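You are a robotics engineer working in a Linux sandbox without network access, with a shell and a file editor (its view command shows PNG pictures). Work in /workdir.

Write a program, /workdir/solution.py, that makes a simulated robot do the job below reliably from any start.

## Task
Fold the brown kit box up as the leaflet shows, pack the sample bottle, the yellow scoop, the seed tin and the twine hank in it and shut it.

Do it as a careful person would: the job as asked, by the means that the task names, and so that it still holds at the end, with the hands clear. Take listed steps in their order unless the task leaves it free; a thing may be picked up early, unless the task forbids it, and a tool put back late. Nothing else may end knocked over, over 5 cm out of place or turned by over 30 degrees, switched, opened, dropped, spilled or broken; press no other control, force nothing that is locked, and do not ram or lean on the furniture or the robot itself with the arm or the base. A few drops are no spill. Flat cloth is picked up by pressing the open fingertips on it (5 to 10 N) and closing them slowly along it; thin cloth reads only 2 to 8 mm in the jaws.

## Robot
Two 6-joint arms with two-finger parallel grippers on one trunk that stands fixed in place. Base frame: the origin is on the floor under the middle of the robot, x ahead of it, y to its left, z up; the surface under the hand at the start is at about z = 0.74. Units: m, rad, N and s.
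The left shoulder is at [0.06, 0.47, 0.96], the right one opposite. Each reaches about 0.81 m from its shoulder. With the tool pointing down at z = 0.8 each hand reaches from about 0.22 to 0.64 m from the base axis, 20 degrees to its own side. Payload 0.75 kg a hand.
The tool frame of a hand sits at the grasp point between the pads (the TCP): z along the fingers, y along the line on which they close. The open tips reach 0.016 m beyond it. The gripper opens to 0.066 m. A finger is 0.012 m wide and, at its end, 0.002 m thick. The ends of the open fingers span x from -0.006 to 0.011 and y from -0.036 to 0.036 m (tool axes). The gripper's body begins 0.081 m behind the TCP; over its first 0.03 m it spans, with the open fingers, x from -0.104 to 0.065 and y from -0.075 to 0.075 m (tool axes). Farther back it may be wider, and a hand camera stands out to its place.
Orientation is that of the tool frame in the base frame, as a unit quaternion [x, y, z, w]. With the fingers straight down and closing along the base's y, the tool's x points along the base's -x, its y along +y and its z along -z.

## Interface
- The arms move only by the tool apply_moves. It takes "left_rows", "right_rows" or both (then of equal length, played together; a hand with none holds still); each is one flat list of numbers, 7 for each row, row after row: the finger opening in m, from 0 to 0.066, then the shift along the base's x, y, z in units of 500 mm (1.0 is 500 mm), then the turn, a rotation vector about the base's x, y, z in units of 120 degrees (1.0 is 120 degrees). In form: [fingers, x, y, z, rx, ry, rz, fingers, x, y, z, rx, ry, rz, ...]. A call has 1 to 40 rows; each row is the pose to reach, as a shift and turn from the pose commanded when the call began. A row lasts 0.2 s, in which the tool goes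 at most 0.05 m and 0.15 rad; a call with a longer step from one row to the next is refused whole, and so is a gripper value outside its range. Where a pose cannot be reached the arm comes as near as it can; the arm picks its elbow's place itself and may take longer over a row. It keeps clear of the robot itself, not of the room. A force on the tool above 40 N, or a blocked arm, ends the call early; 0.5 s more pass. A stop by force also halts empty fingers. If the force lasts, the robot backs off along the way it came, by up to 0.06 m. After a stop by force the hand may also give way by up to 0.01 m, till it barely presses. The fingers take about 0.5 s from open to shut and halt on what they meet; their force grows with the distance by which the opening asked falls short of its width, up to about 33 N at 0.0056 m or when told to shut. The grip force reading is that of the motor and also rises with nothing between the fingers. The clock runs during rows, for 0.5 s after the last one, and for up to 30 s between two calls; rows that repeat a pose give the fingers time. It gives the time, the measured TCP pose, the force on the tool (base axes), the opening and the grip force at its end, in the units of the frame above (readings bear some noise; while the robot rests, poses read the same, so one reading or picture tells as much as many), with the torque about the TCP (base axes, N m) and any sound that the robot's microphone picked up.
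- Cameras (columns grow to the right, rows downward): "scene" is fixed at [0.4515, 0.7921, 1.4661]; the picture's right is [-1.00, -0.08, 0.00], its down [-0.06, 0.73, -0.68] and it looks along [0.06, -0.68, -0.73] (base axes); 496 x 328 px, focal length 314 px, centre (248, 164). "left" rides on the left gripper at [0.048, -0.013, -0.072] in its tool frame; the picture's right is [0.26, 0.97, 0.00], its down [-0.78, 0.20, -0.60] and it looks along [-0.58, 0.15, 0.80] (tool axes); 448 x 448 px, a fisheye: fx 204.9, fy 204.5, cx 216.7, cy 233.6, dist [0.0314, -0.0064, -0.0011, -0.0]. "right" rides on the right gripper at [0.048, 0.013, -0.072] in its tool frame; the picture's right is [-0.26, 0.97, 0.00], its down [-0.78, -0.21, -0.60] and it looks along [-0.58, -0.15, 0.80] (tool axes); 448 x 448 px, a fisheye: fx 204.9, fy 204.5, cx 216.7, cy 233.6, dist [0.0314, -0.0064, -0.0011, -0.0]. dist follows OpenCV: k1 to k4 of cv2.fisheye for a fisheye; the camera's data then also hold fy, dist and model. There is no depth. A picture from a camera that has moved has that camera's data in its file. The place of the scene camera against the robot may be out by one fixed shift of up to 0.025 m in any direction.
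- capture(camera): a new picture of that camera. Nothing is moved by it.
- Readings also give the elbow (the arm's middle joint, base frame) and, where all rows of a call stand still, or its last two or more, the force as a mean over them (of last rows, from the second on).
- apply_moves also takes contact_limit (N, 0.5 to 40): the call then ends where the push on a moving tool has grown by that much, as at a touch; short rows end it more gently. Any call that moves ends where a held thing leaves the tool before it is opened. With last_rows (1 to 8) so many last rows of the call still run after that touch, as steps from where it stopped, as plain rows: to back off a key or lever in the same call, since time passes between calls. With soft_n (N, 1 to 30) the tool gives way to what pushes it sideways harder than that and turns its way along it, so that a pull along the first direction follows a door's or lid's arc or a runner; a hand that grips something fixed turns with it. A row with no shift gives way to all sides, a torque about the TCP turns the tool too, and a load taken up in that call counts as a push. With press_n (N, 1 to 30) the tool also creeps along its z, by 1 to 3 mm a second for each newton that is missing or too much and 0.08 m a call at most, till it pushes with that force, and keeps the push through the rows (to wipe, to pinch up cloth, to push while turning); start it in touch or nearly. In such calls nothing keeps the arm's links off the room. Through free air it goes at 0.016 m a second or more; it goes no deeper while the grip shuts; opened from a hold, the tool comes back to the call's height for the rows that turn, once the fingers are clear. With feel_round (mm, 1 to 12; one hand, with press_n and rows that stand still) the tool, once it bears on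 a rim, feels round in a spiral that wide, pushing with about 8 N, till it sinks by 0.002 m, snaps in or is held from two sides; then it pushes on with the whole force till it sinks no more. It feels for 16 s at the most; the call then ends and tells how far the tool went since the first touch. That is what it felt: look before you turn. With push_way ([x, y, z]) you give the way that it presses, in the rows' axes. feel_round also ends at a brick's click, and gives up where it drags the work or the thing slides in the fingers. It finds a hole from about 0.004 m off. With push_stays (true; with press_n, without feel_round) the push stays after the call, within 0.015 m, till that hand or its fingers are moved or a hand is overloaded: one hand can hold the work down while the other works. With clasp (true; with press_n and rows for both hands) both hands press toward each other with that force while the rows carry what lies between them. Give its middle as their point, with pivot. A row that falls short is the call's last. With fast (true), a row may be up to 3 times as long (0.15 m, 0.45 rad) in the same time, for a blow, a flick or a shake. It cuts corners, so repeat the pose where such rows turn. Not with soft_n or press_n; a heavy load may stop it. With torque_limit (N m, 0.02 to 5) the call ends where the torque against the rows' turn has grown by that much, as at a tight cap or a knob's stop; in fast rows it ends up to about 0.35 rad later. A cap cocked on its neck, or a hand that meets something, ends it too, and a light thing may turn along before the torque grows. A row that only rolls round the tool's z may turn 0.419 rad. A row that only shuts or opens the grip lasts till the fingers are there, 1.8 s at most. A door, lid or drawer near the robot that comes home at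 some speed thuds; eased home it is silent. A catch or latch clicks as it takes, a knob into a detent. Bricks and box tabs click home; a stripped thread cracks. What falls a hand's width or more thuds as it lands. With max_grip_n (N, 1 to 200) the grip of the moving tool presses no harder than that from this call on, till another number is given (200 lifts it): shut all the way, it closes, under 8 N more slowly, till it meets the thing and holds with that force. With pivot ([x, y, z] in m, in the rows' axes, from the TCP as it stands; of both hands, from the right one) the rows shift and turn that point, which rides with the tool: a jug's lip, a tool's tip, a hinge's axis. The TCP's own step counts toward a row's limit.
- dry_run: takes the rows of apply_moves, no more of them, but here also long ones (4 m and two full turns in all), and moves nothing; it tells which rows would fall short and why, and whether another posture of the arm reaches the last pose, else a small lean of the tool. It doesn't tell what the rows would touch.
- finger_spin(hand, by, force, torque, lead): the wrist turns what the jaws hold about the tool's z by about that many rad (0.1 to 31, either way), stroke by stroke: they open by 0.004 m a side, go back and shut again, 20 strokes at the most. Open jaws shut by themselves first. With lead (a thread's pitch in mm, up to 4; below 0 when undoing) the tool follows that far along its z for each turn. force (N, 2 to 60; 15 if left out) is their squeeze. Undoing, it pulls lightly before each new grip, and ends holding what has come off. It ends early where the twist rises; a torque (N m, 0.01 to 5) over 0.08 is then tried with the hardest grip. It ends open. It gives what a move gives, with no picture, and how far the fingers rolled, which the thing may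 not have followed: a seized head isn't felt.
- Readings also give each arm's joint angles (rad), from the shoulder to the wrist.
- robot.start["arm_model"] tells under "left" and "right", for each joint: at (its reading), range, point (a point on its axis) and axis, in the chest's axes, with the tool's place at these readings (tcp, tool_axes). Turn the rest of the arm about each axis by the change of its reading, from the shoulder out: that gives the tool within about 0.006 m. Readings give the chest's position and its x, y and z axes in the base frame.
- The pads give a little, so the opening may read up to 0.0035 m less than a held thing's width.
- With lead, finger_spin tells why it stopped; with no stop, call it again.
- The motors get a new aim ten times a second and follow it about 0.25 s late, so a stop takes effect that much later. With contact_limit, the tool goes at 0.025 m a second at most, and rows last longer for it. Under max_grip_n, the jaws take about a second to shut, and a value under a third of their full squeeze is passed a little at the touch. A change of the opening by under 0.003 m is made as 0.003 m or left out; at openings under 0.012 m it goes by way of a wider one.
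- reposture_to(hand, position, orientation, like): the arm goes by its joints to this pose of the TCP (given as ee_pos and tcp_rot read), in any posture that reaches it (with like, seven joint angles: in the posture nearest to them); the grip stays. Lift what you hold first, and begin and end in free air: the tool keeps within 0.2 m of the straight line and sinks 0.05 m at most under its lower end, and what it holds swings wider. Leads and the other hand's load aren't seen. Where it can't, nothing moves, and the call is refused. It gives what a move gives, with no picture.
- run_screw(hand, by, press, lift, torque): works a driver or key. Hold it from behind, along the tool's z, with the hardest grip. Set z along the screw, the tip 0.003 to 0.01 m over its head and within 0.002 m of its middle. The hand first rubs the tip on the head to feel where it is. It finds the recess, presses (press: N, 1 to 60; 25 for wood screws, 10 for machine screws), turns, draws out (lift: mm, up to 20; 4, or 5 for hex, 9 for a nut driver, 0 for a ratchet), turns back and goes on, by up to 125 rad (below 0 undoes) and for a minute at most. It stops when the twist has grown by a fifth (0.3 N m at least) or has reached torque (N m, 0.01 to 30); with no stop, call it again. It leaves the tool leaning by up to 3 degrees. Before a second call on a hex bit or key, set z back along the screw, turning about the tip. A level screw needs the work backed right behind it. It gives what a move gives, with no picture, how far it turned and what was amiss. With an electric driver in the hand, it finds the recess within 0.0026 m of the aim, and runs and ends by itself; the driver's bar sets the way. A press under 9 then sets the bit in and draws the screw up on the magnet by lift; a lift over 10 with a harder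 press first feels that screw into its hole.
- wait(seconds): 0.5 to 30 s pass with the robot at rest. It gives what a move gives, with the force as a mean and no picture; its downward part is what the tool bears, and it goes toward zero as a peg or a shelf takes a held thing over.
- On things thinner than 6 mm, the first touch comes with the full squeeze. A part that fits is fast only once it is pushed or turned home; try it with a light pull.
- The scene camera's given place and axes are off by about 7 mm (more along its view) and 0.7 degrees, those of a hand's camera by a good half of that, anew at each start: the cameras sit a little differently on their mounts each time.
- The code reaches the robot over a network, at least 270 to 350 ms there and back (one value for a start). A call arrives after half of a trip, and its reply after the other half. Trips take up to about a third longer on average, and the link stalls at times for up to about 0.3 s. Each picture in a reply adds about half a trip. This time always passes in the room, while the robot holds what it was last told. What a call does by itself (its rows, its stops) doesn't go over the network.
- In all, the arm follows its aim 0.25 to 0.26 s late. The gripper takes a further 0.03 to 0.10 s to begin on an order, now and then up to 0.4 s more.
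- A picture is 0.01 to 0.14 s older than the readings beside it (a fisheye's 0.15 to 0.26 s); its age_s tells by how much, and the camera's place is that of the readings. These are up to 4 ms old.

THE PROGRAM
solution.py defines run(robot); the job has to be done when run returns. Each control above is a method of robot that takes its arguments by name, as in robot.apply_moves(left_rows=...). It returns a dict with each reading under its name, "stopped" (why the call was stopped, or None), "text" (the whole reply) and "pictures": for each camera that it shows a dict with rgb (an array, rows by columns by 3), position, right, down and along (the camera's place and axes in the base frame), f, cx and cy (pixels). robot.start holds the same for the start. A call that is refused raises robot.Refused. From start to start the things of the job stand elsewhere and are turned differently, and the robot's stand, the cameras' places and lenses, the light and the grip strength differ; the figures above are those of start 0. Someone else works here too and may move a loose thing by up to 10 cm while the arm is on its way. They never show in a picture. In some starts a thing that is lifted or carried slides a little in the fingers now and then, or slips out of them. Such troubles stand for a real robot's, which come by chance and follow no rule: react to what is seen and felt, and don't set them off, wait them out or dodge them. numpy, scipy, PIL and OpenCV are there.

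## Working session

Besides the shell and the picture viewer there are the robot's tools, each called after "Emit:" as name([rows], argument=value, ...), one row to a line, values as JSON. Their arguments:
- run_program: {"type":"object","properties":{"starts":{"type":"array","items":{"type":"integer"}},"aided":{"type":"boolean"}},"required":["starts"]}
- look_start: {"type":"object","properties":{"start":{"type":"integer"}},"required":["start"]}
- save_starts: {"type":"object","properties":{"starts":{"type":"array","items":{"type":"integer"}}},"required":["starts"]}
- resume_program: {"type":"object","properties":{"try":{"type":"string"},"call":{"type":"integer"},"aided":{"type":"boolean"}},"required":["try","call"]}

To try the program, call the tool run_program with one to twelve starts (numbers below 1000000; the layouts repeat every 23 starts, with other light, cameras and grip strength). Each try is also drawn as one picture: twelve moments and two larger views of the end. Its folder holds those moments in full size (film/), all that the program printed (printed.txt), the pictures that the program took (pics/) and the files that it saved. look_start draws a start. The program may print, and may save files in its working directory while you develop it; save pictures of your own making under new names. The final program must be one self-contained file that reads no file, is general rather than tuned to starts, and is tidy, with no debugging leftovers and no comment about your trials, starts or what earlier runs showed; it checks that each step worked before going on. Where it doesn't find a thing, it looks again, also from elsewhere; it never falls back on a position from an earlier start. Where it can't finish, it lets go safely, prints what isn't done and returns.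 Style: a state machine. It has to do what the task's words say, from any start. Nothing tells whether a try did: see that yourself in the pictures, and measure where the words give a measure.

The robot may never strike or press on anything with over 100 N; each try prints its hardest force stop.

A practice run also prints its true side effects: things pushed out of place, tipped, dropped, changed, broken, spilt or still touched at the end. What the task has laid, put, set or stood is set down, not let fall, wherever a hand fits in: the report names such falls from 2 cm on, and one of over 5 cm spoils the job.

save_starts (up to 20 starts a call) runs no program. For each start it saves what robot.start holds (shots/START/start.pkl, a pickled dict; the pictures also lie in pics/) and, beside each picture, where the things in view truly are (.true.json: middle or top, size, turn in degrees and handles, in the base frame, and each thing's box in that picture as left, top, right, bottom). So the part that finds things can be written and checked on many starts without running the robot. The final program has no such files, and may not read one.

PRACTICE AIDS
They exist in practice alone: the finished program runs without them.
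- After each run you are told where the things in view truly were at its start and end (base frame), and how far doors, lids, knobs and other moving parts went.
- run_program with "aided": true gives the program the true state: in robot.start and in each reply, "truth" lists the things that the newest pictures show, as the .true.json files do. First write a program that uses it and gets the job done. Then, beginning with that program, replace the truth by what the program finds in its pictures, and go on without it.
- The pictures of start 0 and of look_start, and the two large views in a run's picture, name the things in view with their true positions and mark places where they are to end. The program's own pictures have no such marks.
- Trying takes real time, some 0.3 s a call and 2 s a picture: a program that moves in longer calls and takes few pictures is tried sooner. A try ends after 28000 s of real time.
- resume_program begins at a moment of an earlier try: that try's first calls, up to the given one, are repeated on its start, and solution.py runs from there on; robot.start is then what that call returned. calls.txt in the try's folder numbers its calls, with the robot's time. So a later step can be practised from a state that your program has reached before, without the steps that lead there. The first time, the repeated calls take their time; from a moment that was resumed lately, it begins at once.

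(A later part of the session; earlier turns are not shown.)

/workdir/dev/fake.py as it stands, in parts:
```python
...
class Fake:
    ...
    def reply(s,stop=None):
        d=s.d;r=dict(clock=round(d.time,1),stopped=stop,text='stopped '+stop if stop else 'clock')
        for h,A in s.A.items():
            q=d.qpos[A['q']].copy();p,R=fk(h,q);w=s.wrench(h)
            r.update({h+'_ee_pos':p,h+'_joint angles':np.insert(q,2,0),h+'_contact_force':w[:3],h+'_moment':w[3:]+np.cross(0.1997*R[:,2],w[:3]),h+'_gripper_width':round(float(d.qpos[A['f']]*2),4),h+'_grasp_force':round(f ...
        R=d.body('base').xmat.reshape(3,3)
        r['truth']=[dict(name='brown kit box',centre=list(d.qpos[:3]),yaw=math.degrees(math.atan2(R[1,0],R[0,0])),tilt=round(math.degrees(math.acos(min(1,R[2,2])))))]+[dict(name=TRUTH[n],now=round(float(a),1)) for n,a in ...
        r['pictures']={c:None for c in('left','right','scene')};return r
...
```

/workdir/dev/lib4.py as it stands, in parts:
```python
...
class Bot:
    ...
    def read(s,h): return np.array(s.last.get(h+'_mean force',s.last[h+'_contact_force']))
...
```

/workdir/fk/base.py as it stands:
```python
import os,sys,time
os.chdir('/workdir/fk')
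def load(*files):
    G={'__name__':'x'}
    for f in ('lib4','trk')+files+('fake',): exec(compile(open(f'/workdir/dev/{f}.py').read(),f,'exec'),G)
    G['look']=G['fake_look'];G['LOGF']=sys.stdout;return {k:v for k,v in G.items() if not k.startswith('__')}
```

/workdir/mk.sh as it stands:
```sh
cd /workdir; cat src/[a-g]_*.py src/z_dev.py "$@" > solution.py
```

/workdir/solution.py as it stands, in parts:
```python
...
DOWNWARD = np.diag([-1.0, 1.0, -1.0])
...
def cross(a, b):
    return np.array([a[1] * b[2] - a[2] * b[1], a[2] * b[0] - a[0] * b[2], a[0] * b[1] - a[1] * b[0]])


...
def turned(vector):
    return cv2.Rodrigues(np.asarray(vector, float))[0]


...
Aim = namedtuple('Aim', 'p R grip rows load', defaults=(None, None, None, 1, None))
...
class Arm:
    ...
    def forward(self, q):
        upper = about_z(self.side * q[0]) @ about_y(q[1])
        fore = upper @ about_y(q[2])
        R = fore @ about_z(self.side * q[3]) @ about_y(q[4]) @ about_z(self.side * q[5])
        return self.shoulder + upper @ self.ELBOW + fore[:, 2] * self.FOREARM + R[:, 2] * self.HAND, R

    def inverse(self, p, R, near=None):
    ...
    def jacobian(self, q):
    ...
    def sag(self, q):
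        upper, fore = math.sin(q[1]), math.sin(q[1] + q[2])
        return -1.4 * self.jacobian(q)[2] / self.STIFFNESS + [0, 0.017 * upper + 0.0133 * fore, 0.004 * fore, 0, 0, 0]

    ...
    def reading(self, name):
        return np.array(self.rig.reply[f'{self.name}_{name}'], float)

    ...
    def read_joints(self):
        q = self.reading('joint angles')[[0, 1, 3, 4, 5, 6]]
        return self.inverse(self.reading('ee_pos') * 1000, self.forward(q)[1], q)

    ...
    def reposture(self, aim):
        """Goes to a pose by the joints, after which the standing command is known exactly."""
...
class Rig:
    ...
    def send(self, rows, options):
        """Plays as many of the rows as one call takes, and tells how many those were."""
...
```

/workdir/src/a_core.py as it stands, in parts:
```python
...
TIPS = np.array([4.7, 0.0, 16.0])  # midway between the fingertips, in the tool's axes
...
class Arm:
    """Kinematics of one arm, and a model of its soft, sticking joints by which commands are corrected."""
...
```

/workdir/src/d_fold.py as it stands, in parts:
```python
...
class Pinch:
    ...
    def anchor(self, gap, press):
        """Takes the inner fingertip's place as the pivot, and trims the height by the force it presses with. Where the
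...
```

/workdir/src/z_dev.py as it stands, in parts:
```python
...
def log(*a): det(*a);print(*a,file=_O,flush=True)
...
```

```bash
cd /workdir; sed 's/  */ /g' runs/070_start0/out.txt | cut -c1-330 | head -34
```

```text
air cz45 z43.5 dq [-4.4 1.2 -3. ] tau [-1.17 -1.22 0.41] F [ 3.6 -0.8 4. ]
air cz49 z43.5 dq [-13.2 0.3 5.7] tau [-0.76 -1.01 -0.41] F [ 1.8 -0.8 1. ]
air cz53 z43.6 dq [-21.7 -0.7 4.2] tau [ 0.27 -0.73 -0.45] F [ 2.9 -1.2 -1.4]
air cz57 z43.8 dq [-28.4 -4.6 4.7] tau [ 1.61 -0.02 -0.42] F [ 3.1 -0.9 -4.4]
air cz61 z43.7 dq [-36.7 -6.8 4.3] tau [ 2.79 0.85 -0.43] F [ 1.7 -1.6 -7.3]
air cz65 z45.1 dq [-40.2 -11.6 8.5] tau [ 3.04 1.51 -0.38] F [-0.5 -0.7 -8. ]
air cz69 z48.8 dq [-39.6 -13.9 8.2] tau [ 2.94 1.8 -0.45] F [-2. 0.1 -8.1]
air cz65 z48.7 dq [-32. -11.2 -2. ] tau [2.64 0.82 0.37] F [ 3.1 -2.3 -4.9]
air cz61 z48.5 dq [-24.6 -8.5 -3.1] tau [0.7 0.6 0.37] F [ 0.2 1.4 -0.8]
air cz57 z48.3 dq [-16.8 -6.6 -0.8] tau [ 0.05 -0.29 0.42] F [ 2.2 -0.9 1.1]
air cz53 z48.2 dq [-9.1 -4.3 -1.9] tau [-0.82 -0.31 0.45] F [0.6 0.7 3. ]
air cz49 z47.8 dq [-2.6 -0.9 -3.8] tau [-1.65 -1.23 0.39] F [ 2.2 -1.1 5. ]
air cz45 z43.7 dq [-3.3 0. -3.9] tau [-2.12 -1.45 0.41] F [ 1.9 -1.9 6.1]
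near cz-4 z2.7 dq [ 14. 3.3 -18.5] tau [-7.96 -3.11 0.74] F [-2.1 -0.3 20.2]
load cz-8 z2.7 dq [ 23.1 3.6 -22.9] tau [-9.74 -2.86 0.84] F [-6.6 2. 24.6]
load cz-12 z2.8 dq [ 34. 0.4 -19.6] tau [-11.29 -4.17 0.96] F [-4. 0.7 28.5]
load cz-16 z2.7 dq [ 43.2 -0.2 -23.3] tau [-13.24 -3.7 1.03] F [-10.2 2.6 33.2]
hold cz-16 z2.7 dq [ 42.9 0.4 -23.6] tau [-13.71 -3.85 1.04] F [-10.4 3.1 34.3]
unl cz-8 z2.9 dq [24.3 1.4 -6. ] tau [-9.64 -3.91 0.04] F [-3.6 0.7 22.5]
unl cz0 z3.2 dq [ 6.3 1.7 10.8] tau [-4.34 -2.48 -0.34] F [ 0.6 -0.9 9.3]
unl cz8 z3.0 dq [-12.7 2.3 7.2] tau [-0.3 -1.67 -0.42] F [ 5.7 -2.3 -0.3]
load cz0 z2.8 dq [ 6. 1. -7.3] tau [-4.69 -2.55 0.6 ] F [ 2.4 -1.2 12.3]
kick cz-8 z2.7 dq [ 24.6 0.4 -19.3] tau [-9.74 -3.06 0.87] F [-5.7 1.5 24.7]
back cz0 z2.8 dq [ 5.4 2.1 -2.8] tau [-6.71 -2.74 -0.09] F [-2.7 0.6 15.4]
kick cz-12 z2.9 dq [ 35.1 -1.6 -16.8] tau [-11.39 -3.84 0.93] F [-5.8 1.1 28.7]
back cz0 z3.2 dq [ 7.3 -0.2 8.7] tau [-5.27 -3.34 -0.16] F [ 2.7 -2.1 11.9]
kick cz-16 z2.8 dq [ 44.7 -2.9 -20. ] tau [-14.09 -3.49 1.05] F [-13. 3.3 35.3]
back cz0 z3.3 dq [ 7. 0.7 11.1] tau [-5.14 -2.32 -0.24] F [-1.8 -0.8 11.4]
 ! stopped in row 3 (left hand): the force on the tool passed its limit at 40 N (the readings
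kick cz-20 z3.3 dq [ 54.8 -2.2 -29.9] tau [-1.4 -0. -0.12] F [-3.3 1.1 3. ]
clock: 45.3
left_ee_pos: [0.4796, 0.3368, 0.7593]
left_tcp_rot: [0.147, 0.989, -0.005, 0.025]
left_contact_force: [-3.3, 1.1, 3.0]
```

```bash
cd /workdir; cat > dev/s_id.py <<'E'
def setup(job):
    c=job.cell;L=c.left
    L.reposture(Aim(np.array([490,470.0,800]),DOWNWARD))
    def step(d,rows=1,hold=3,tag='',w=(0,0,0)):
        p,R=L.command;d=np.array(d,float);R=turned(np.radians(w))@R
        c.send({L:[(p+d*(k+1)/rows,R,66) for k in range(rows)]+[(p+d,R,66)]*hold},{})
        q=L.read_joints();qc=L.inverse(*L.command,q);f=L.force;m=L.reading('moment')*1000-cross(L.HAND*L.forward(q)[1][:,2],f);tau=L.jacobian(q).T@np.r_[f,m]/1000
        LOG.append(dict(tag=tag,q=q,qc=qc,f=f,m=L.reading('moment'),tau=tau,p=L.forward(q)[0],pc=L.command[0],sag=L.sag(q)))
        if c.reply['stopped']: raise SystemError
    for d in (4,4,-4,-4,-4,4): step((0,d,0),tag='air',w=(0,0,d/4))
    step((0,0,752-L.command[0][2]),4,tag='near')
    n=0
    while np.linalg.norm(L.force)<22 and n<14: step((0,0,-3),tag='load');n+=1
    for d in [7]*4+[-7]*8+[7]*4: step((0,d,0),tag='tan')
    for d in [3]*2+[-3]*4+[3]*2: step((0,0,0),tag='yaw',w=(0,0,d))
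    for d in [1.5]*2+[-1.5]*4+[1.5]*2: step((0,0,0),tag='roll',w=(d,0,0))
    for d in [-6]*5+[6]*8: step((d,0,0),tag='rad')
    raise SystemError
E
bash mk.sh dev/s_id.py; python -c "import ast;ast.parse(open('solution.py').read())"
```

```text
(no output)
```

Emit:
run_program(starts=[3,10], aided=true)

```text
start 3: the program ran to its end; ended at 86 s after 50 calls; force stops 1, the hardest at 40 N; side effects: none; picture: runs/071_start3/film.png
truly, at the start (base frame, m): brown kit box middle [0.421, 0.289, 0.741], turned -76.0 degrees; sample bottle middle [0.431, -0.017, 0.759], turned 16.0 degrees; brown kit box inside top [0.423, 0.29, 0.743], turned -76.0 degrees; yellow scoop middle [0.534, 0.012, 0.759], turned 16.0 degrees; seed tin middle [0.446, -0.101, 0.759], turned 16.0 degrees; twine hank middle [0.552, -0.071, 0.759], turned 16.0 degrees; brown kit box front wall middle [0.335, 0.267, 0.741], turned to -0.0 degrees (shut 90.0, open 0.0); brown kit box wall top middle [0.311, 0.261, 0.741], turned to -0.0 degrees (shut 90.0, open 0.0); brown kit box inner wall middle [0.288, 0.255, 0.741], turned to -0.0 degrees (shut 90.0, open 0.0); brown kit box right front ear middle [0.364, 0.148, 0.741], turned to 0.0 degrees (shut 90.0, open 0.0); brown kit box right side middle [0.452, 0.17, 0.741], turned to 0.0 degrees (shut 90.0, open 0.0); brown kit box back wall middle [0.506, 0.311, 0.741], turned to -0.0 degrees (shut 90.0, open 0.0); brown kit box left front ear middle [0.303, 0.386, 0.741], turned to -0.0 degrees (shut 90.0, open 0.0); brown kit box left side middle [0.39, 0.409, 0.741], turned to 0.0 degrees (shut 90.0, open 0.0); brown kit box right back ear middle [0.536, 0.192, 0.741], turned to 0.0 degrees (shut 90.0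, open 0.0); brown kit box left back ear middle [0.475, 0.43, 0.741], turned to 0.0 degrees (shut 90.0, open 0.0)
truly, at the end (base frame, m): brown kit box middle [0.421, 0.278, 0.742], turned -77.0 degrees; sample bottle middle [0.431, -0.017, 0.759], turned 16.0 degrees; brown kit box inside top [0.423, 0.279, 0.743], turned -77.0 degrees; yellow scoop middle [0.534, 0.012, 0.759], turned 16.0 degrees; seed tin middle [0.446, -0.101, 0.759], turned 16.0 degrees; twine hank middle [0.552, -0.071, 0.759], turned 16.0 degrees; brown kit box left back ear middle [0.478, 0.418, 0.742], turned to -0.0 degrees (shut 90.0, open 0.0); brown kit box left lid wing middle [0.564, 0.428, 0.742], turned to 0.0 degrees (shut 90.0, open 0.0); brown kit box left side middle [0.393, 0.398, 0.742], turned to -0.0 degrees (shut 90.0, open 0.0); brown kit box back wall middle [0.507, 0.299, 0.742], turned to -0.0 degrees (shut 90.0, open 0.0); brown kit box lid middle [0.588, 0.318, 0.741], turned to 0.0 degrees (shut 90.0, open 0.0); brown kit box left front ear middle [0.305, 0.377, 0.742], turned to 0.0 degrees (shut 90.0, open 0.0); brown kit box lid flap middle [0.665, 0.336, 0.741], turned to 0.0 degrees (shut 90.0, open 0.0); brown kit box front wall middle [0.335, 0.258, 0.742], turned to -0.0 degrees (shut 90.0, open 0.0); brown kit box wall top middle [0.311, 0.252, 0.742], turned to 0.0 degrees (shut 90.0, open 0.0); brown kit box right lid wing middle [0.617, 0.208, 0.742], turned to 0.0 degrees (shut 90.0, open 0.0)
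truly, parts that move: brown kit box front wall turns from 90 (shut) to 0 (open) degrees: -0 at the start, -0 to -0 on the way, -0 at the end; brown kit box wall top turns from 90 (shut) to 0 (open) degrees: -0 at the start, -0 to -0 on the way, 0 at the end; brown kit box inner wall turns from 90 (shut) to 0 (open) degrees: -0 at the start, -0 to -0 on the way, 0 at the end; brown kit box right front ear turns from 90 (shut) to 0 (open) degrees: 0 at the start, 0 to 0 on the way, 0 at the end; brown kit box right side turns from 90 (shut) to 0 (open) degrees: 0 at the start, 0 to 0 on the way, 0 at the end; brown kit box back wall turns from 90 (shut) to 0 (open) degrees: -0 at the start, -0 to -0 on the way, -0 at the end; brown kit box left front ear turns from 90 (shut) to 0 (open) degrees: -0 at the start, -0 to -0 on the way, 0 at the end; brown kit box left side turns from 90 (shut) to 0 (open) degrees: 0 at the start, 0 to 0 on the way, -0 at the end

start 10: the program ran to its end; ended at 82 s after 50 calls; force stops 1, the hardest at 40 N; side effects: none; picture: runs/071_start10/film.png
truly, at the start (base frame, m): brown kit box middle [0.365, 0.327, 0.741], turned 30.0 degrees; sample bottle middle [0.358, 0.079, 0.759], turned -1.0 degrees; brown kit box inside top [0.364, 0.328, 0.743], turned 30.0 degrees; yellow scoop middle [0.464, 0.076, 0.759], turned -1.0 degrees; seed tin middle [0.347, -0.006, 0.759], turned -1.0 degrees; twine hank middle [0.457, -0.008, 0.759], turned -1.0 degrees; goods board middle [0.403, 0.033, 0.748], turned -1.0 degrees; brown kit box back wall middle [0.32, 0.403, 0.741], turned to -0.0 degrees (shut 90.0, open 0.0); brown kit box left front ear middle [0.305, 0.186, 0.741], turned to -0.0 degrees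 (shut 90.0, open 0.0); brown kit box lid middle [0.278, 0.474, 0.741], turned to -0.0 degrees (shut 90.0, open 0.0); brown kit box right back ear middle [0.427, 0.465, 0.741], turned to 0.0 degrees (shut 90.0, open 0.0); brown kit box inner wall middle [0.435, 0.208, 0.741], turned to -0.0 degrees (shut 90.0, open 0.0); brown kit box right side middle [0.471, 0.389, 0.741], turned to 0.0 degrees (shut 90.0, open 0.0); brown kit box right lid wing middle [0.374, 0.534, 0.741], turned to 0.0 degrees (shut 90.0, open 0.0); brown kit box left back ear middle [0.215, 0.34, 0.741], turned to 0.0 degrees (shut 90.0, open 0.0); brown kit box wall top middle [0.423, 0.229, 0.741], turned to -0.0 degrees (shut 90.0, open 0.0)
truly, at the end (base frame, m): brown kit box middle [0.365, 0.327, 0.741], turned 30.0 degrees; sample bottle middle [0.358, 0.079, 0.759], turned -1.0 degrees; brown kit box inside top [0.364, 0.328, 0.743], turned 30.0 degrees; yellow scoop middle [0.464, 0.076, 0.759], turned -1.0 degrees; seed tin middle [0.347, -0.006, 0.759], turned -1.0 degrees; twine hank middle [0.457, -0.008, 0.759], turned -1.0 degrees; brown kit box right back ear middle [0.427, 0.465, 0.741], turned to 0.0 degrees (shut 90.0, open 0.0); brown kit box right side middle [0.471, 0.389, 0.741], turned to 0.0 degrees (shut 90.0, open 0.0); brown kit box right lid wing middle [0.374, 0.534, 0.741], turned to 0.0 degrees (shut 90.0, open 0.0); brown kit box right front ear middle [0.517, 0.311, 0.741], turned to -0.0 degrees (shut 90.0, open 0.0); brown kit box back wall middle [0.32, 0.403, 0.741], turned to -0.0 degrees (shut 90.0, open 0.0); brown kit box lid middle [0.278, 0.474, 0.741], turned to -0.0 degrees (shut 90.0, open 0.0); brown kit box front wall middle [0.41, 0.251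, 0.741], turned to -0.0 degrees (shut 90.0, open 0.0); goods board middle [0.403, 0.033, 0.748], turned -1.0 degrees; brown kit box wall top middle [0.423, 0.229, 0.741], turned to -0.0 degrees (shut 90.0, open 0.0); brown kit box lid flap middle [0.238, 0.542, 0.741], turned to 0.0 degrees (shut 90.0, open 0.0)
truly, parts that move: brown kit box back wall turns from 90 (shut) to 0 (open) degrees: -0 at the start, -0 to -0 on the way, -0 at the end; brown kit box left front ear turns from 90 (shut) to 0 (open) degrees: -0 at the start, -0 to -0 on the way, -0 at the end; brown kit box lid turns from 90 (shut) to 0 (open) degrees: -0 at the start, -0 to -0 on the way, -0 at the end; brown kit box right back ear turns from 90 (shut) to 0 (open) degrees: 0 at the start, 0 to 0 on the way, 0 at the end; brown kit box inner wall turns from 90 (shut) to 0 (open) degrees: -0 at the start, -0 to -0 on the way, -0 at the end; brown kit box right side turns from 90 (shut) to 0 (open) degrees: 0 at the start, 0 to 0 on the way, 0 at the end; brown kit box right lid wing turns from 90 (shut) to 0 (open) degrees: 0 at the start, 0 to 0 on the way, 0 at the end; brown kit box left back ear turns from 90 (shut) to 0 (open) degrees: 0 at the start, 0 to 0 on the way, 0 at the end
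```

```bash
cd /workdir; cat > dev/id1.py <<'E'
import pickle,numpy as np,cv2
im=np.full((2*300,6*250,3),255,np.uint8)
col=dict(air=(0,0,0),near=(0,0,255),load=(0,0,255),tan=(255,0,0),yaw=(0,160,0),roll=(200,0,200),rad=(0,160,220))
for r,s in enumerate((3,10)):
    D=pickle.load(open(f'runs/071_start{s}/log.pkl','rb'))[:-1]
    dq=np.array([(d['qc']-d['q']+d['sag'])*1000 for d in D]);tau=-np.array([d['tau'] for d in D])
    for j in range(6):
        x,y=dq[:,j],tau[:,j];X=lambda v:int(j*250+15+220*(v-x.min())/np.ptp(x));Y=lambda v:int(r*300+285-240*(v-y.min())/np.ptp(y))
        cv2.line(im,(X(0),r*300+40),(X(0),r*300+290),(200,200,200));cv2.line(im,(j*250+10,Y(0)),(j*250+240,Y(0)),(200,200,200))
        for k,d in enumerate(D):
            cv2.circle(im,(X(x[k]),Y(y[k])),2,col[d['tag']],-1)
            if k: cv2.line(im,(X(x[k-1]),Y(y[k-1])),(X(x[k]),Y(y[k])),col[d['tag']],1,16)
        cv2.putText(im,f'j{j+1} dq {x.min():.0f}..{x.max():.0f} K={np.polyfit(x,y,1)[0]*1000:.0f}',(j*250+5,r*300+14),0,.45,(0,0,0));cv2.putText(im,f'tau {y.min():.2f}..{y.max():.2f}',(j*250+5,r*300+30),0,.45,(0,0,0))
cv2.imwrite('v/a.png',im)
E
python dev/id1.py
```

```text
(no output)
```

View /workdir/v/a.png

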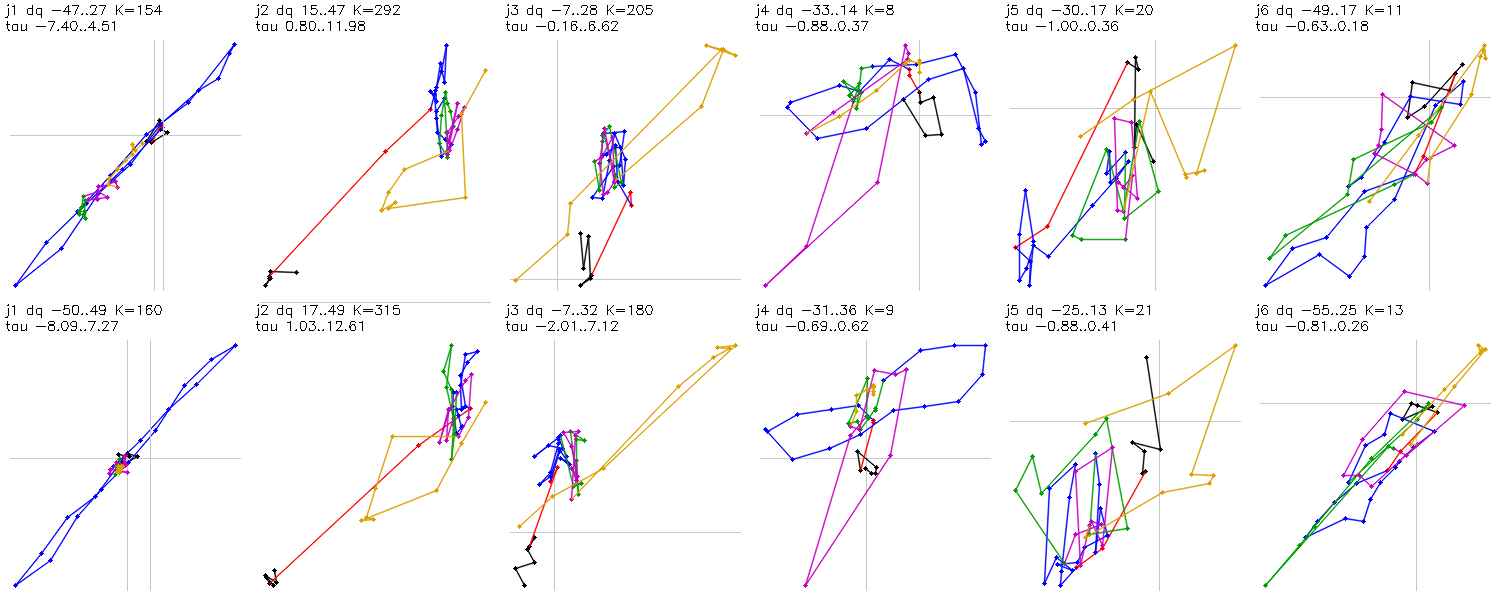

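```bash
cd /workdir; cat > dev/id2.py <<'E'
import pickle
exec(open('src/a_core.py').read())
np.set_printoptions(precision=2,suppress=True,linewidth=150)
A=Arm.__new__(Arm);A.side=-1;A.shoulder=np.array([60,470.,960])
for s in (3,10):
    D=pickle.load(open(f'runs/071_start{s}/log.pkl','rb'))[:-1]
    dq=np.array([(d['qc']-d['q']+d['sag']) for d in D]);q=np.array([d['q'] for d in D])
    for w in (1e-4,5e-4,2e-3):
        z=np.zeros(6);Z=[]
        for k in range(len(D)):
            if k: z=np.clip(z+(q[k]-q[k-1])/w,-1,1)
            Z.append(z)
        Z=np.array(Z)
        for L in ((0,100,150,200) if w==5e-4 else (200,)):
            tau=-np.array([A.jacobian(d['q']).T@np.r_[d['f'],d['m']*1000-cross(L*A.forward(d['q'])[1][:,2],d['f'])] for d in D])/1000
            out=[]
            for j in range(6):
                X=np.c_[dq[:,j],Z[:,j],np.ones(len(D))][7:];c=np.linalg.lstsq(X,tau[7:,j],rcond=None)[0];out.append(f'{c[0]:.0f},{c[1]:.2f},{c[2]:.1f}({np.std(X@c-tau[7:,j]):.2f})')
            print(s,w,L,*out)
D=pickle.load(open(f'runs/071_start10/log.pkl','rb'))
for d in D[:6]+D[7:22:2]+D[-9:-1]: print(d['tag'],(d['p']-[490,470,756]).round(1),((d['qc']-d['q']+d['sag'])*1000).round(0),d['f'],d['m'])
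E
python dev/id2.py | sed 's/  */ /g; s/\. / /g'
```

```text
3 0.0001 200 157,-0.14,0.1(0.30) 351,-0.23,-6.1(1.52) 154,0.35,2.0(0.62) 10,0.10,0.2(0.20) 19,0.12,-0.2(0.19) 12,-0.08,-0.1(0.08)
3 0.0005 0 161,-0.15,0.1(0.31) -129,-0.28,13.3(1.14) 381,0.57,-0.4(1.26) 67,-0.22,-0.1(0.22) 104,-0.46,0.3(1.19) 12,-0.08,-0.1(0.08)
3 0.0005 100 160,-0.15,0.1(0.31) 102,-0.15,4.0(1.29) 268,0.47,0.8(0.92) 38,-0.06,0.0(0.14) 62,-0.16,0.1(0.56) 12,-0.08,-0.1(0.08)
3 0.0005 150 159,-0.15,0.1(0.30) 217,-0.08,-0.6(1.40) 212,0.41,1.4(0.76) 24,0.02,0.1(0.16) 40,-0.01,-0.1(0.27) 12,-0.08,-0.1(0.08)
3 0.0005 200 158,-0.15,0.1(0.30) 333,-0.01,-5.3(1.54) 155,0.36,2.0(0.63) 10,0.10,0.2(0.20) 19,0.14,-0.2(0.18) 12,-0.08,-0.1(0.08)
3 0.002 200 160,-0.17,0.1(0.30) 238,1.31,-1.5(1.27) 156,0.42,1.8(0.65) 11,0.11,0.2(0.20) 19,0.14,-0.2(0.18) 12,-0.08,-0.1(0.08)
10 0.0001 200 163,-0.18,-0.0(0.31) 398,-0.39,-8.1(1.28) 138,0.26,2.4(0.78) 9,0.06,0.3(0.16) 21,0.14,-0.2(0.22) 14,-0.06,-0.1(0.06)
10 0.0005 0 167,-0.15,-0.0(0.33) 6,-0.84,8.1(1.23) 334,0.66,0.5(1.17) 67,-0.21,-0.1(0.20) 174,-0.33,0.5(1.30) 14,-0.07,-0.1(0.06)
10 0.0005 100 165,-0.15,-0.0(0.33) 208,-0.67,-0.2(1.20) 235,0.51,1.4(0.94) 38,-0.08,0.1(0.11) 98,-0.08,0.2(0.63) 14,-0.07,-0.1(0.06)
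10 0.0005 150 164,-0.15,-0.0(0.33) 310,-0.59,-4.4(1.23) 186,0.43,1.9(0.84) 24,-0.01,0.2(0.12) 60,0.04,-0.0(0.32) 14,-0.07,-0.1(0.06)
10 0.0005 200 164,-0.15,-0.0(0.33) 411,-0.51,-8.6(1.27) 136,0.36,2.4(0.76) 9,0.05,0.3(0.16) 22,0.17,-0.2(0.21) 14,-0.07,-0.1(0.06)
10 0.002 200 164,-0.16,-0.0(0.33) 371,-0.00,-6.9(1.34) 119,0.60,2.6(0.76) 9,0.05,0.3(0.16) 24,0.21,-0.2(0.19) 14,-0.07,-0.1(0.07)
air [ 0.3 2.8 50.6] [-3 18 -5 -0 -2 3.] [-14.5 -0.6 1.7] [-0.05 -0.34 0.02]
air [ 0.2 6.5 50.3] [-4 18 -7 1 0 6.] [-9 0.4 2.1] [-0.1 0.15 0.01]
air [ 0.3 4.9 50.4] [ 1 17 -4 3 -5 -5.] [-8.9 0.1 2.8] [-0.05 0.11 0.07]
air [ 0.4 0.5 50.6] [ 0 18 -5 3 -2 -2.] [-5.4 0.8 2.2] [-0.06 0.16 0 ]
air [ 0.7 -2.3 50.5] [ 5 17 -4 -3 -3 0.] [-3.8 0.3 3.5] [0.06 0.28 0.01]
air [ 0.5 -1 50.5] [-2 17 -4 -2 -2 7.] [-4.8 -0.9 2.7] [-0.05 0.27 0.04]
load [ 5.2 -0 1.8] [ -1 47 -1 2 -14 -11.] [-11 -0.3 24.2] [0.63 0.78 0.32]
tan [5.5 0.8 1.6] [-27 45 1 -11 -17 -30.] [-8.5 -9.9 27.9] [0.85 0.82 0.46]
tan [5.2 1.9 1.7] [-50 48 -3 -30 -14 -40.] [-13.6 -20.5 29.4] [0.85 0.28 0.62]
tan [5.3 1.2 1.8] [-22 45 2 -23 -20 -19.] [-8.6 -9.9 26.9] [0.53 0.89 0.53]
tan [5.6 0.1 1.7] [ 1 45 1 -2 -15 -13.] [-6.7 -1.5 24.1] [0.57 0.8 0.37]
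tan [ 5.8 -0.4 1.4] [ 26 45 1 18 -14 -6.] [-4.4 10.2 23.2] [0.71 0.74 0.29]
tan [ 6.2 -2.1 1 ] [49 45 -3 35 -9 6.] [-9.7 16.7 21.7] [0.85 0.57 0.17]
tan [ 6.2 -2.4 1 ] [ 18 44 1 27 -11 -12.] [-4.4 7 24.1] [1.1 0.66 0.19]
rad [ 6.7 -1.4 1.7] [ -2 35 22 -3 -13 -2.] [ 8.7 -1.7 20.6] [0.59 0.62 0.21]
rad [ 5.5 -1.9 2.1] [-3 33 28 -3 1 13.] [18.8 -1.9 14.2] [ 0.45 0.38 -0.05]
rad [ 2.2 -1.8 2.3] [-4 31 31 0 9 25.] [23.1 -1.7 10.9] [ 0.32 0.33 -0.22]
rad [-4.2 -1.6 2.3] [-4 32 29 2 9 22.] [23.2 -1.5 10.7] [ 0.32 0.29 -0.24]
rad [-9.8 -1.4 2.2] [-4 31 32 2 6 23.] [23.3 -0.9 10.8] [ 0.38 0.28 -0.2 ]
rad [-10.1 -1.3 2.1] [-4 42 9 2 13 23.] [-2.3 -1 12.8] [ 0.28 -0.41 -0.22]
rad [-9.5 -1 1.6] [-3 45 -0 2 2 10.] [-11.3 -1.5 18.8] [ 0.51 -0.15 -0.04]
rad [-8.2 -0.6 1.7] [ -2 49 -6 2 -13 -5.] [-20.7 -1.6 23.8] [0.76 0.01 0.16]
```

```bash
cd /workdir; cat > dev/id3.py <<'E'
import pickle
exec(open('src/a_core.py').read())
A=Arm.__new__(Arm);A.side=-1;A.shoulder=np.array([60,470.,960])
for s in (10,):
    D=pickle.load(open(f'runs/071_start{s}/log.pkl','rb'))[:-1]
    for d in D[6:]:
        if d['tag'] in('yaw','rad'): continue
        p,R=A.forward(d['q']);t=[p+R@(TIPS+[0,k*33,0])-[490,470,740] for k in(-1,1)]
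        print(d['tag'],f"y{t[0][1]:.1f} z {t[0][2]:.2f} {t[1][2]:.2f} Fy{d['f'][1]:.0f} Fz{d['f'][2]:.0f} M{d['m'][0]-0.016*d['f'][1]:.2f}")
E
python dev/id3.py
```

```text
near y-33.1 z 1.63 1.71 Fy-2 Fz20 M0.54
load y-33.0 z 1.62 1.70 Fy-0 Fz24 M0.63
tan y-32.7 z 1.74 1.59 Fy-7 Fz24 M0.92
tan y-32.4 z 1.74 1.20 Fy-10 Fz28 M1.01
tan y-31.9 z 1.99 0.95 Fy-16 Fz28 M1.16
tan y-31.5 z 2.30 0.84 Fy-20 Fz29 M1.18
tan y-31.6 z 2.42 0.94 Fy-17 Fz29 M1.04
tan y-32.1 z 2.22 1.14 Fy-10 Fz27 M0.69
tan y-32.7 z 1.94 1.39 Fy-6 Fz24 M0.62
tan y-33.0 z 1.62 1.50 Fy-2 Fz24 M0.59
tan y-33.3 z 1.28 1.65 Fy4 Fz24 M0.64
tan y-33.3 z 0.86 1.65 Fy10 Fz23 M0.55
tan y-33.4 z 0.52 1.80 Fy14 Fz22 M0.46
tan y-34.8 z 0.05 1.66 Fy17 Fz22 M0.58
tan y-35.3 z 0.04 1.66 Fy11 Fz20 M0.82
tan y-35.1 z 0.26 1.45 Fy7 Fz24 M0.99
tan y-35.1 z 0.60 1.30 Fy2 Fz25 M1.05
tan y-34.9 z 1.06 1.23 Fy-2 Fz24 M1.05
roll y-34.9 z 0.30 1.82 Fy-2 Fz20 M0.50
roll y-34.7 z -0.37 2.29 Fy-2 Fz24 M-0.95
roll y-34.7 z -0.28 1.79 Fy-1 Fz20 M0.01
roll y-34.7 z 0.89 1.39 Fy-3 Fz24 M0.95
roll y-34.3 z 2.53 1.14 Fy-1 Fz26 M1.05
roll y-34.0 z 4.48 1.06 Fy-2 Fz27 M1.06
roll y-34.4 z 3.39 1.51 Fy-1 Fz23 M0.61
roll y-34.5 z 1.76 1.53 Fy-2 Fz20 M0.49
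```

```bash
cd /workdir
awk '/^fold_up front psi76/{f=1} f{print; n++} n>17{exit}' runs/069_start1/det.txt | cut -c1-110 | sed 's/^ *//'; awk '/^fold_up front psi82/{f=1} f{print; n++} n>19{exit}' runs/069_start0/det.txt | cut -c1-110| sed 's/^ *//';  awk '/^fold_up front psi75/{f=1} f{print; n++} n>20{exit}' runs/067_start2/det.txt | cut -c1-110| sed 's/^ *//'
```

```text
fold_up front psi76 r417 c429 t797+25 F=45 
c442 sweep l -2,-45,97 -2,-111,98 e3 F7/6 g66.0/66/0
#94 sweep  444,335,154 d-2,-5,0 t0 T=3(+10) I=52(-8) 0.2s
c444 sweep l -0,-46,22 -0,-112,22 e1 F7/5 g66.0/66/0
c445 sweep l 0,-1,35 1,-67,34 e4 F11/-2 g66.0/66/1
c446 trim l 1,-1,35 1,-67,34 e4 F7/-4 g66.0/66/0
c447 sweep l 1,-34,95 1,-67,37 e3 F13/3 g66.0/66/0
c448 trim l 1,-35,95 1,-67,38 e2 F3/-0 g66.0/66/0
c449 sweep l 1,-48,71 1,-67,37 e2 F16/6 g38.3/38/1
c450 sweep l 1,-32,44 1,-69,33 e3 F9/0 g38.3/39/0
c451 trim l 1,-32,44 1,-69,33 e4 F4/1 g38.3/39/0
! stopped in row 7 (left hand): the held thing left the tool; the commanded pose is now the 
c453 sweep l 0,-40,28 0,-70,28 e2 F6/5 g29.7/29/4
c454 trim l 0,-40,28 0,-70,28 e2 F5/4 g29.7/29/3
c455 sweep l -3,-57,26 -3,-72,26 e8 F15/13 g15.2/0/24
c456 squeeze_home l 1,-43,2 1,-72,3 e3 F19/18 g28.7/27/4
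c457 squeeze_home l -0,-62,4 0,-89,6 e12 F2/-1 g26.7/0/29
c458 roll l -1,-53,25 0,-102,29 e3 F8/-8 g49.8/50/0
fold_up front psi82 r400 c793 t1319+25 F=42 
c806 sweep l 2,-46,96 2,-112,96 e4 F6/6 g66.0/66/0
#146 sweep  420,306,159 d1,-3,1 t0 0.2s
c808 sweep l 2,-47,21 2,-113,21 e2 F7/5 g66.0/66/0
c809 sweep l 1,6,35 1,-60,34 e10 F7/-1 g66.0/66/0
c810 trim l 1,2,35 1,-64,34 e6 F6/-2 g66.0/66/0
c811 sweep l 1,-31,94 2,-64,37 e6 F6/2 g66.0/66/0
c812 trim l 1,-35,94 2,-68,37 e3 F3/-1 g66.0/66/0
c813 sweep l 1,-51,70 2,-71,36 e3 F13/6 g39.6/38/14
c814 sweep l 4,-33,40 4,-70,29 e8 F10/-3 g38.8/39/0
c815 trim l 3,-32,41 3,-70,30 e7 F12/-6 g38.8/39/0
c816 sweep l 3,-45,23 3,-73,23 e7 F2/-0 g28.0/29/1
c817 trim l 3,-41,23 3,-69,23 e4 F3/-2 g28.2/29/1
c818 sweep l -1,-57,22 -1,-62,22 e5 F9/8 g4.2/0/11
c819 seat l 2,-74,20 3,-140,21 e17 F3/0 g66.0/66/0
c820 seat l -3,-72,22 52,-83,58 e18 F4/2 g66.0/66/0
c821 seat l -3,-73,23 52,-73,59 e19 F13/3 g66.0/66/0
c822 seat l -2,-73,16 59,-73,43 e20 F4/2 g66.0/66/0
c823 seat l -0,-75,7 60,-72,33 e24 F12/12 g66.0/66/0
c824 seat l -0,-75,4 59,-71,29 e25 F27/27 g64.8/66/0
fold_up front psi75 r412 c283 t576+48 F=46 ls=82 
c306 sweep l 1,-43,102 1,-109,102 e3 F6/6 g65.9/66/0
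#87 sweep  445,332,154 d-0,-1,1 t0 T=10(-8) I=44(+8) 0.1s
c308 sweep l 1,-44,24 1,-110,24 e1 F5/4 g65.9/66/0
c309 sweep l 1,-1,35 1,-67,35 e4 F14/-5 g66.0/66/0
#88 trim  444,332,154 d-1,-1,1 t3 F=92 T=10(-7) I=44(+8) rfe=103(-19) lfe=105(-19) 0.4s
c311 trim l 1,-1,36 1,-67,35 e3 F11/-7 g66.0/66/0
c312 sweep l -0,-37,94 -0,-71,38 e1 F11/5 g66.0/66/0
#89 trim  446,334,154 d2,1,1 t4 T=10(-6) rfe=103(-19) lfe=102(-16) 0.6s
c314 trim l 1,-35,94 0,-68,37 e2 F6/4 g66.0/66/0
c315 sweep l 1,-49,72 1,-68,39 e2 F12/6 g38.2/38/0
c316 sweep l 2,-31,46 2,-67,35 e3 F12/3 g37.9/39/0
#90 trim  447,331,155 d3,-2,2 t0 T=20(+25) I=81(-22) B=0 rfe=103(-19) lfe=101(-15) 1.4s
c318 trim l 5,-33,45 4,-70,35 e2 F11/2 g38.2/39/0
c319 sweep l 3,-40,28 3,-70,28 e2 F19/19 g29.6/29/3
#91 trim  436,324,154 d-9,-8,1 t0 F=91(-18) T=24(+18) I=110(-5) rfe=103(-19) lfe=91(-5) lbe=-9(+9) 3.7s
c321 trim l -1,-50,21 -1,-80,21 e6 F12/11 g30.4/29/4
c322 sweep l -1,-67,14 -1,-80,15 e5 F10/7 g13.0/0/14
c323 seat l -3,-72,13 -2,-138,13 e5 F15/-0 g66.0/66/0
c324 seat l -7,-64,12 41,-76,56 e2 F17/1 g66.0/66/0
c325 seat l -8,-64,13 40,-74,56 e2 F14/1 g66.0/66/0
```

```bash
cd /workdir; cat fk/new.py fk/n3.py | cut -c1-330; grep -n '^KJ\|^FRIC\|^def sag\|^def bias' -A1 dev/lib4.py | cut -c1-250
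```

```text
# runs the final-form program on the replica; the tracker is replaced by the truth
import os,sys,glob,re
sys.path.insert(0,'/workdir/fk')
from base import load
OLD=load()
import numpy as np
class Refused(Exception): pass
class F2(OLD['Fake']):
    Refused=Refused
    def reply(s,stop=None):
        r=super().reply(stop)
        if s.clicked and not getattr(s,'told',0): s.told=1;r['text']+='\nheard: click, click'
        r['truth']=[dict(t,name=t['name'] if t['name']=='brown kit box' else t['name']) for t in r['truth']]
        return r
def make(tag='',extra=(),board=(450-250j,0),**kw):
    G={'__name__':'new'}
    os.makedirs(f'/workdir/fk/w{tag}',exist_ok=True);os.chdir(f'/workdir/fk/w{tag}')
    for f in sorted(glob.glob('/workdir/src/[a-g]_*.py'))+['/workdir/src/z_dev.py',*extra]: exec(compile(open(f).read(),f,'exec'),G)
    Cell,TRUE,TR=G['Cell'],G['TRUE'],G['TR']
    def look(s,*arms,search=None,rocking=False):
        s.robot.capture(camera=arms[0].name);b=TRUE['brown kit box'];box=s.box
        box.x[:2]=np.array(b['centre'][:2])*1000;box.x[5]+=G['wrap'](b['yaw']-box.x[5]);box.doubts={}
        now=G['truth']()
        for k,a in now.items(): box.x[6+G['NUMBER'][k]]=a+G.get('BIAS',{}).get(k,0)+G.get('NOISE',0)*s.robot.r.rng.normal()*(k in('back','lid','flap'))
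        S=G['SAID'];ch=[f"{G['short'](k)}={a:.0f}" for k,a in now.items() if abs(a-S.get(k,0))>2.5];S.update(now)
        G['det'](f" # {G['who']()} {box.centre.real:.0f},{box.centre.imag:.0f},{G['wrap'](box.yaw):.0f} t{b['tilt']}",*ch,s.robot.r.contacts())
        return True
    Cell.look=Cell.glance=look
    Cell.view=lambda s,arm:s.mounts.setdefault(arm,0)
    G['find_board']=lambda cell:G['Place'](*board,750)
    G['fake']=F2(**kw)
    return G
# one fold_up from given sets under several conditions; prints the set reached
import sys,itertools,io,contextlib;sys.path.insert(0,'/workdir/fk')
from new import *
from multiprocessing import Pool
OLDN={'right side':'sideR','right wing':'wingR','flap':'flap','front':'front','inner':'top'}
BEFORE={'inner':dict(side=87,fear=87),'front':dict(side=87,fear=87,top=42),'flap':dict(side=88,fear=88,bear=85,wing=88,front=90,top=90,inner=90)}
def one(a):
    P,name,s0,M,mut,(c,yaw)=a
    with contextlib.redirect_stdout(io.StringIO()):
        G=make(f'p{os.getpid()}',c=c,yaw=yaw,M=M,mut=mut,sets={**BEFORE.get(name,{}),OLDN[name]:s0},click=name=='flap')
        F=G['FOLDS'];F[name]=F[name]._replace(**{k:v for k,v in P.items() if k in F[name]._fields})
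        job=G['Job'](G['Tap'](G['fake']));cell=job.cell;G['CELL'].append(cell);cell.look(cell.left);c0=cell.box.centre
        cell.left.unsure=False;cell.left.error=np.radians([0,0,0,*P.get('err',(0,0)),0])*(1 if mut>0.6 else -1);cell.left.command=G['fake'].A['left']['cmd'][0]*1000,G['fake'].A['left']['cmd'][1]
        if name in BEFORE: cell.bring=lambda *a:0;cell.board=G['Place'](450-250j,0,750);cell.hold_down(G['BY_RIDGE' if name=='flap' else 'BY_FLAP'])
        try: G['Pinch'](cell,name).fold_up()
        except G['Trouble'] as t: return '  T ',0,0
    return f"{G['bend'](cell.box,name):3.0f}"+('!' if G['fake'].stops else ' '),abs(cell.box.centre-c0),G['fake'].d.time
def study(sets,name='right side',s0=(0,14,24,38),places=(((0.48,0.25),72),((0.48,0.30),115))):
    with Pool(2) as pool:
        for P in sets:
            r=pool.map(one,[(P,name,s,M,mut,pl) for s in s0 for M,mut,pl in ((1.0,0.55,places[0]),(1.3,0.55,places[1]),(1.3,0.75,places[0]))])
            print('|'.join(''.join(x[0] for x in r[i:i+3]) for i in range(0,len(r),3)),f'slide{np.mean([x[1] for x in r if len(x[0])>1]):.0f} t{np.mean([x[2] for x in r if len(x[0])>1]):.0f}',P,flush=True)
if __name__=='__main__': exec(sys.argv[1])
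38:KJ=np.array([105,127,225,45,88,10.]);DEAD=np.array([2.8,18.6,7,2.7,3.7,3])/1000;FRIC=np.array([.25,2.32,1.6,.09,.32,.03])
39-def jac(h,q):
--
43:def sag(h,q):
44-    a,b=math.sin(q[1]),math.sin(q[1]+q[2]);return -1.4*jac(h,q)[2]/KJ+[0,0.017*a+0.0133*b,0.004*b,0,0,0]
45:def bias(q):
46-    a,b=math.sin(q[1]),math.sin(q[1]+q[2]);return np.array([0,-.66*a-.55*b,-.29*b,0,0,0])
```

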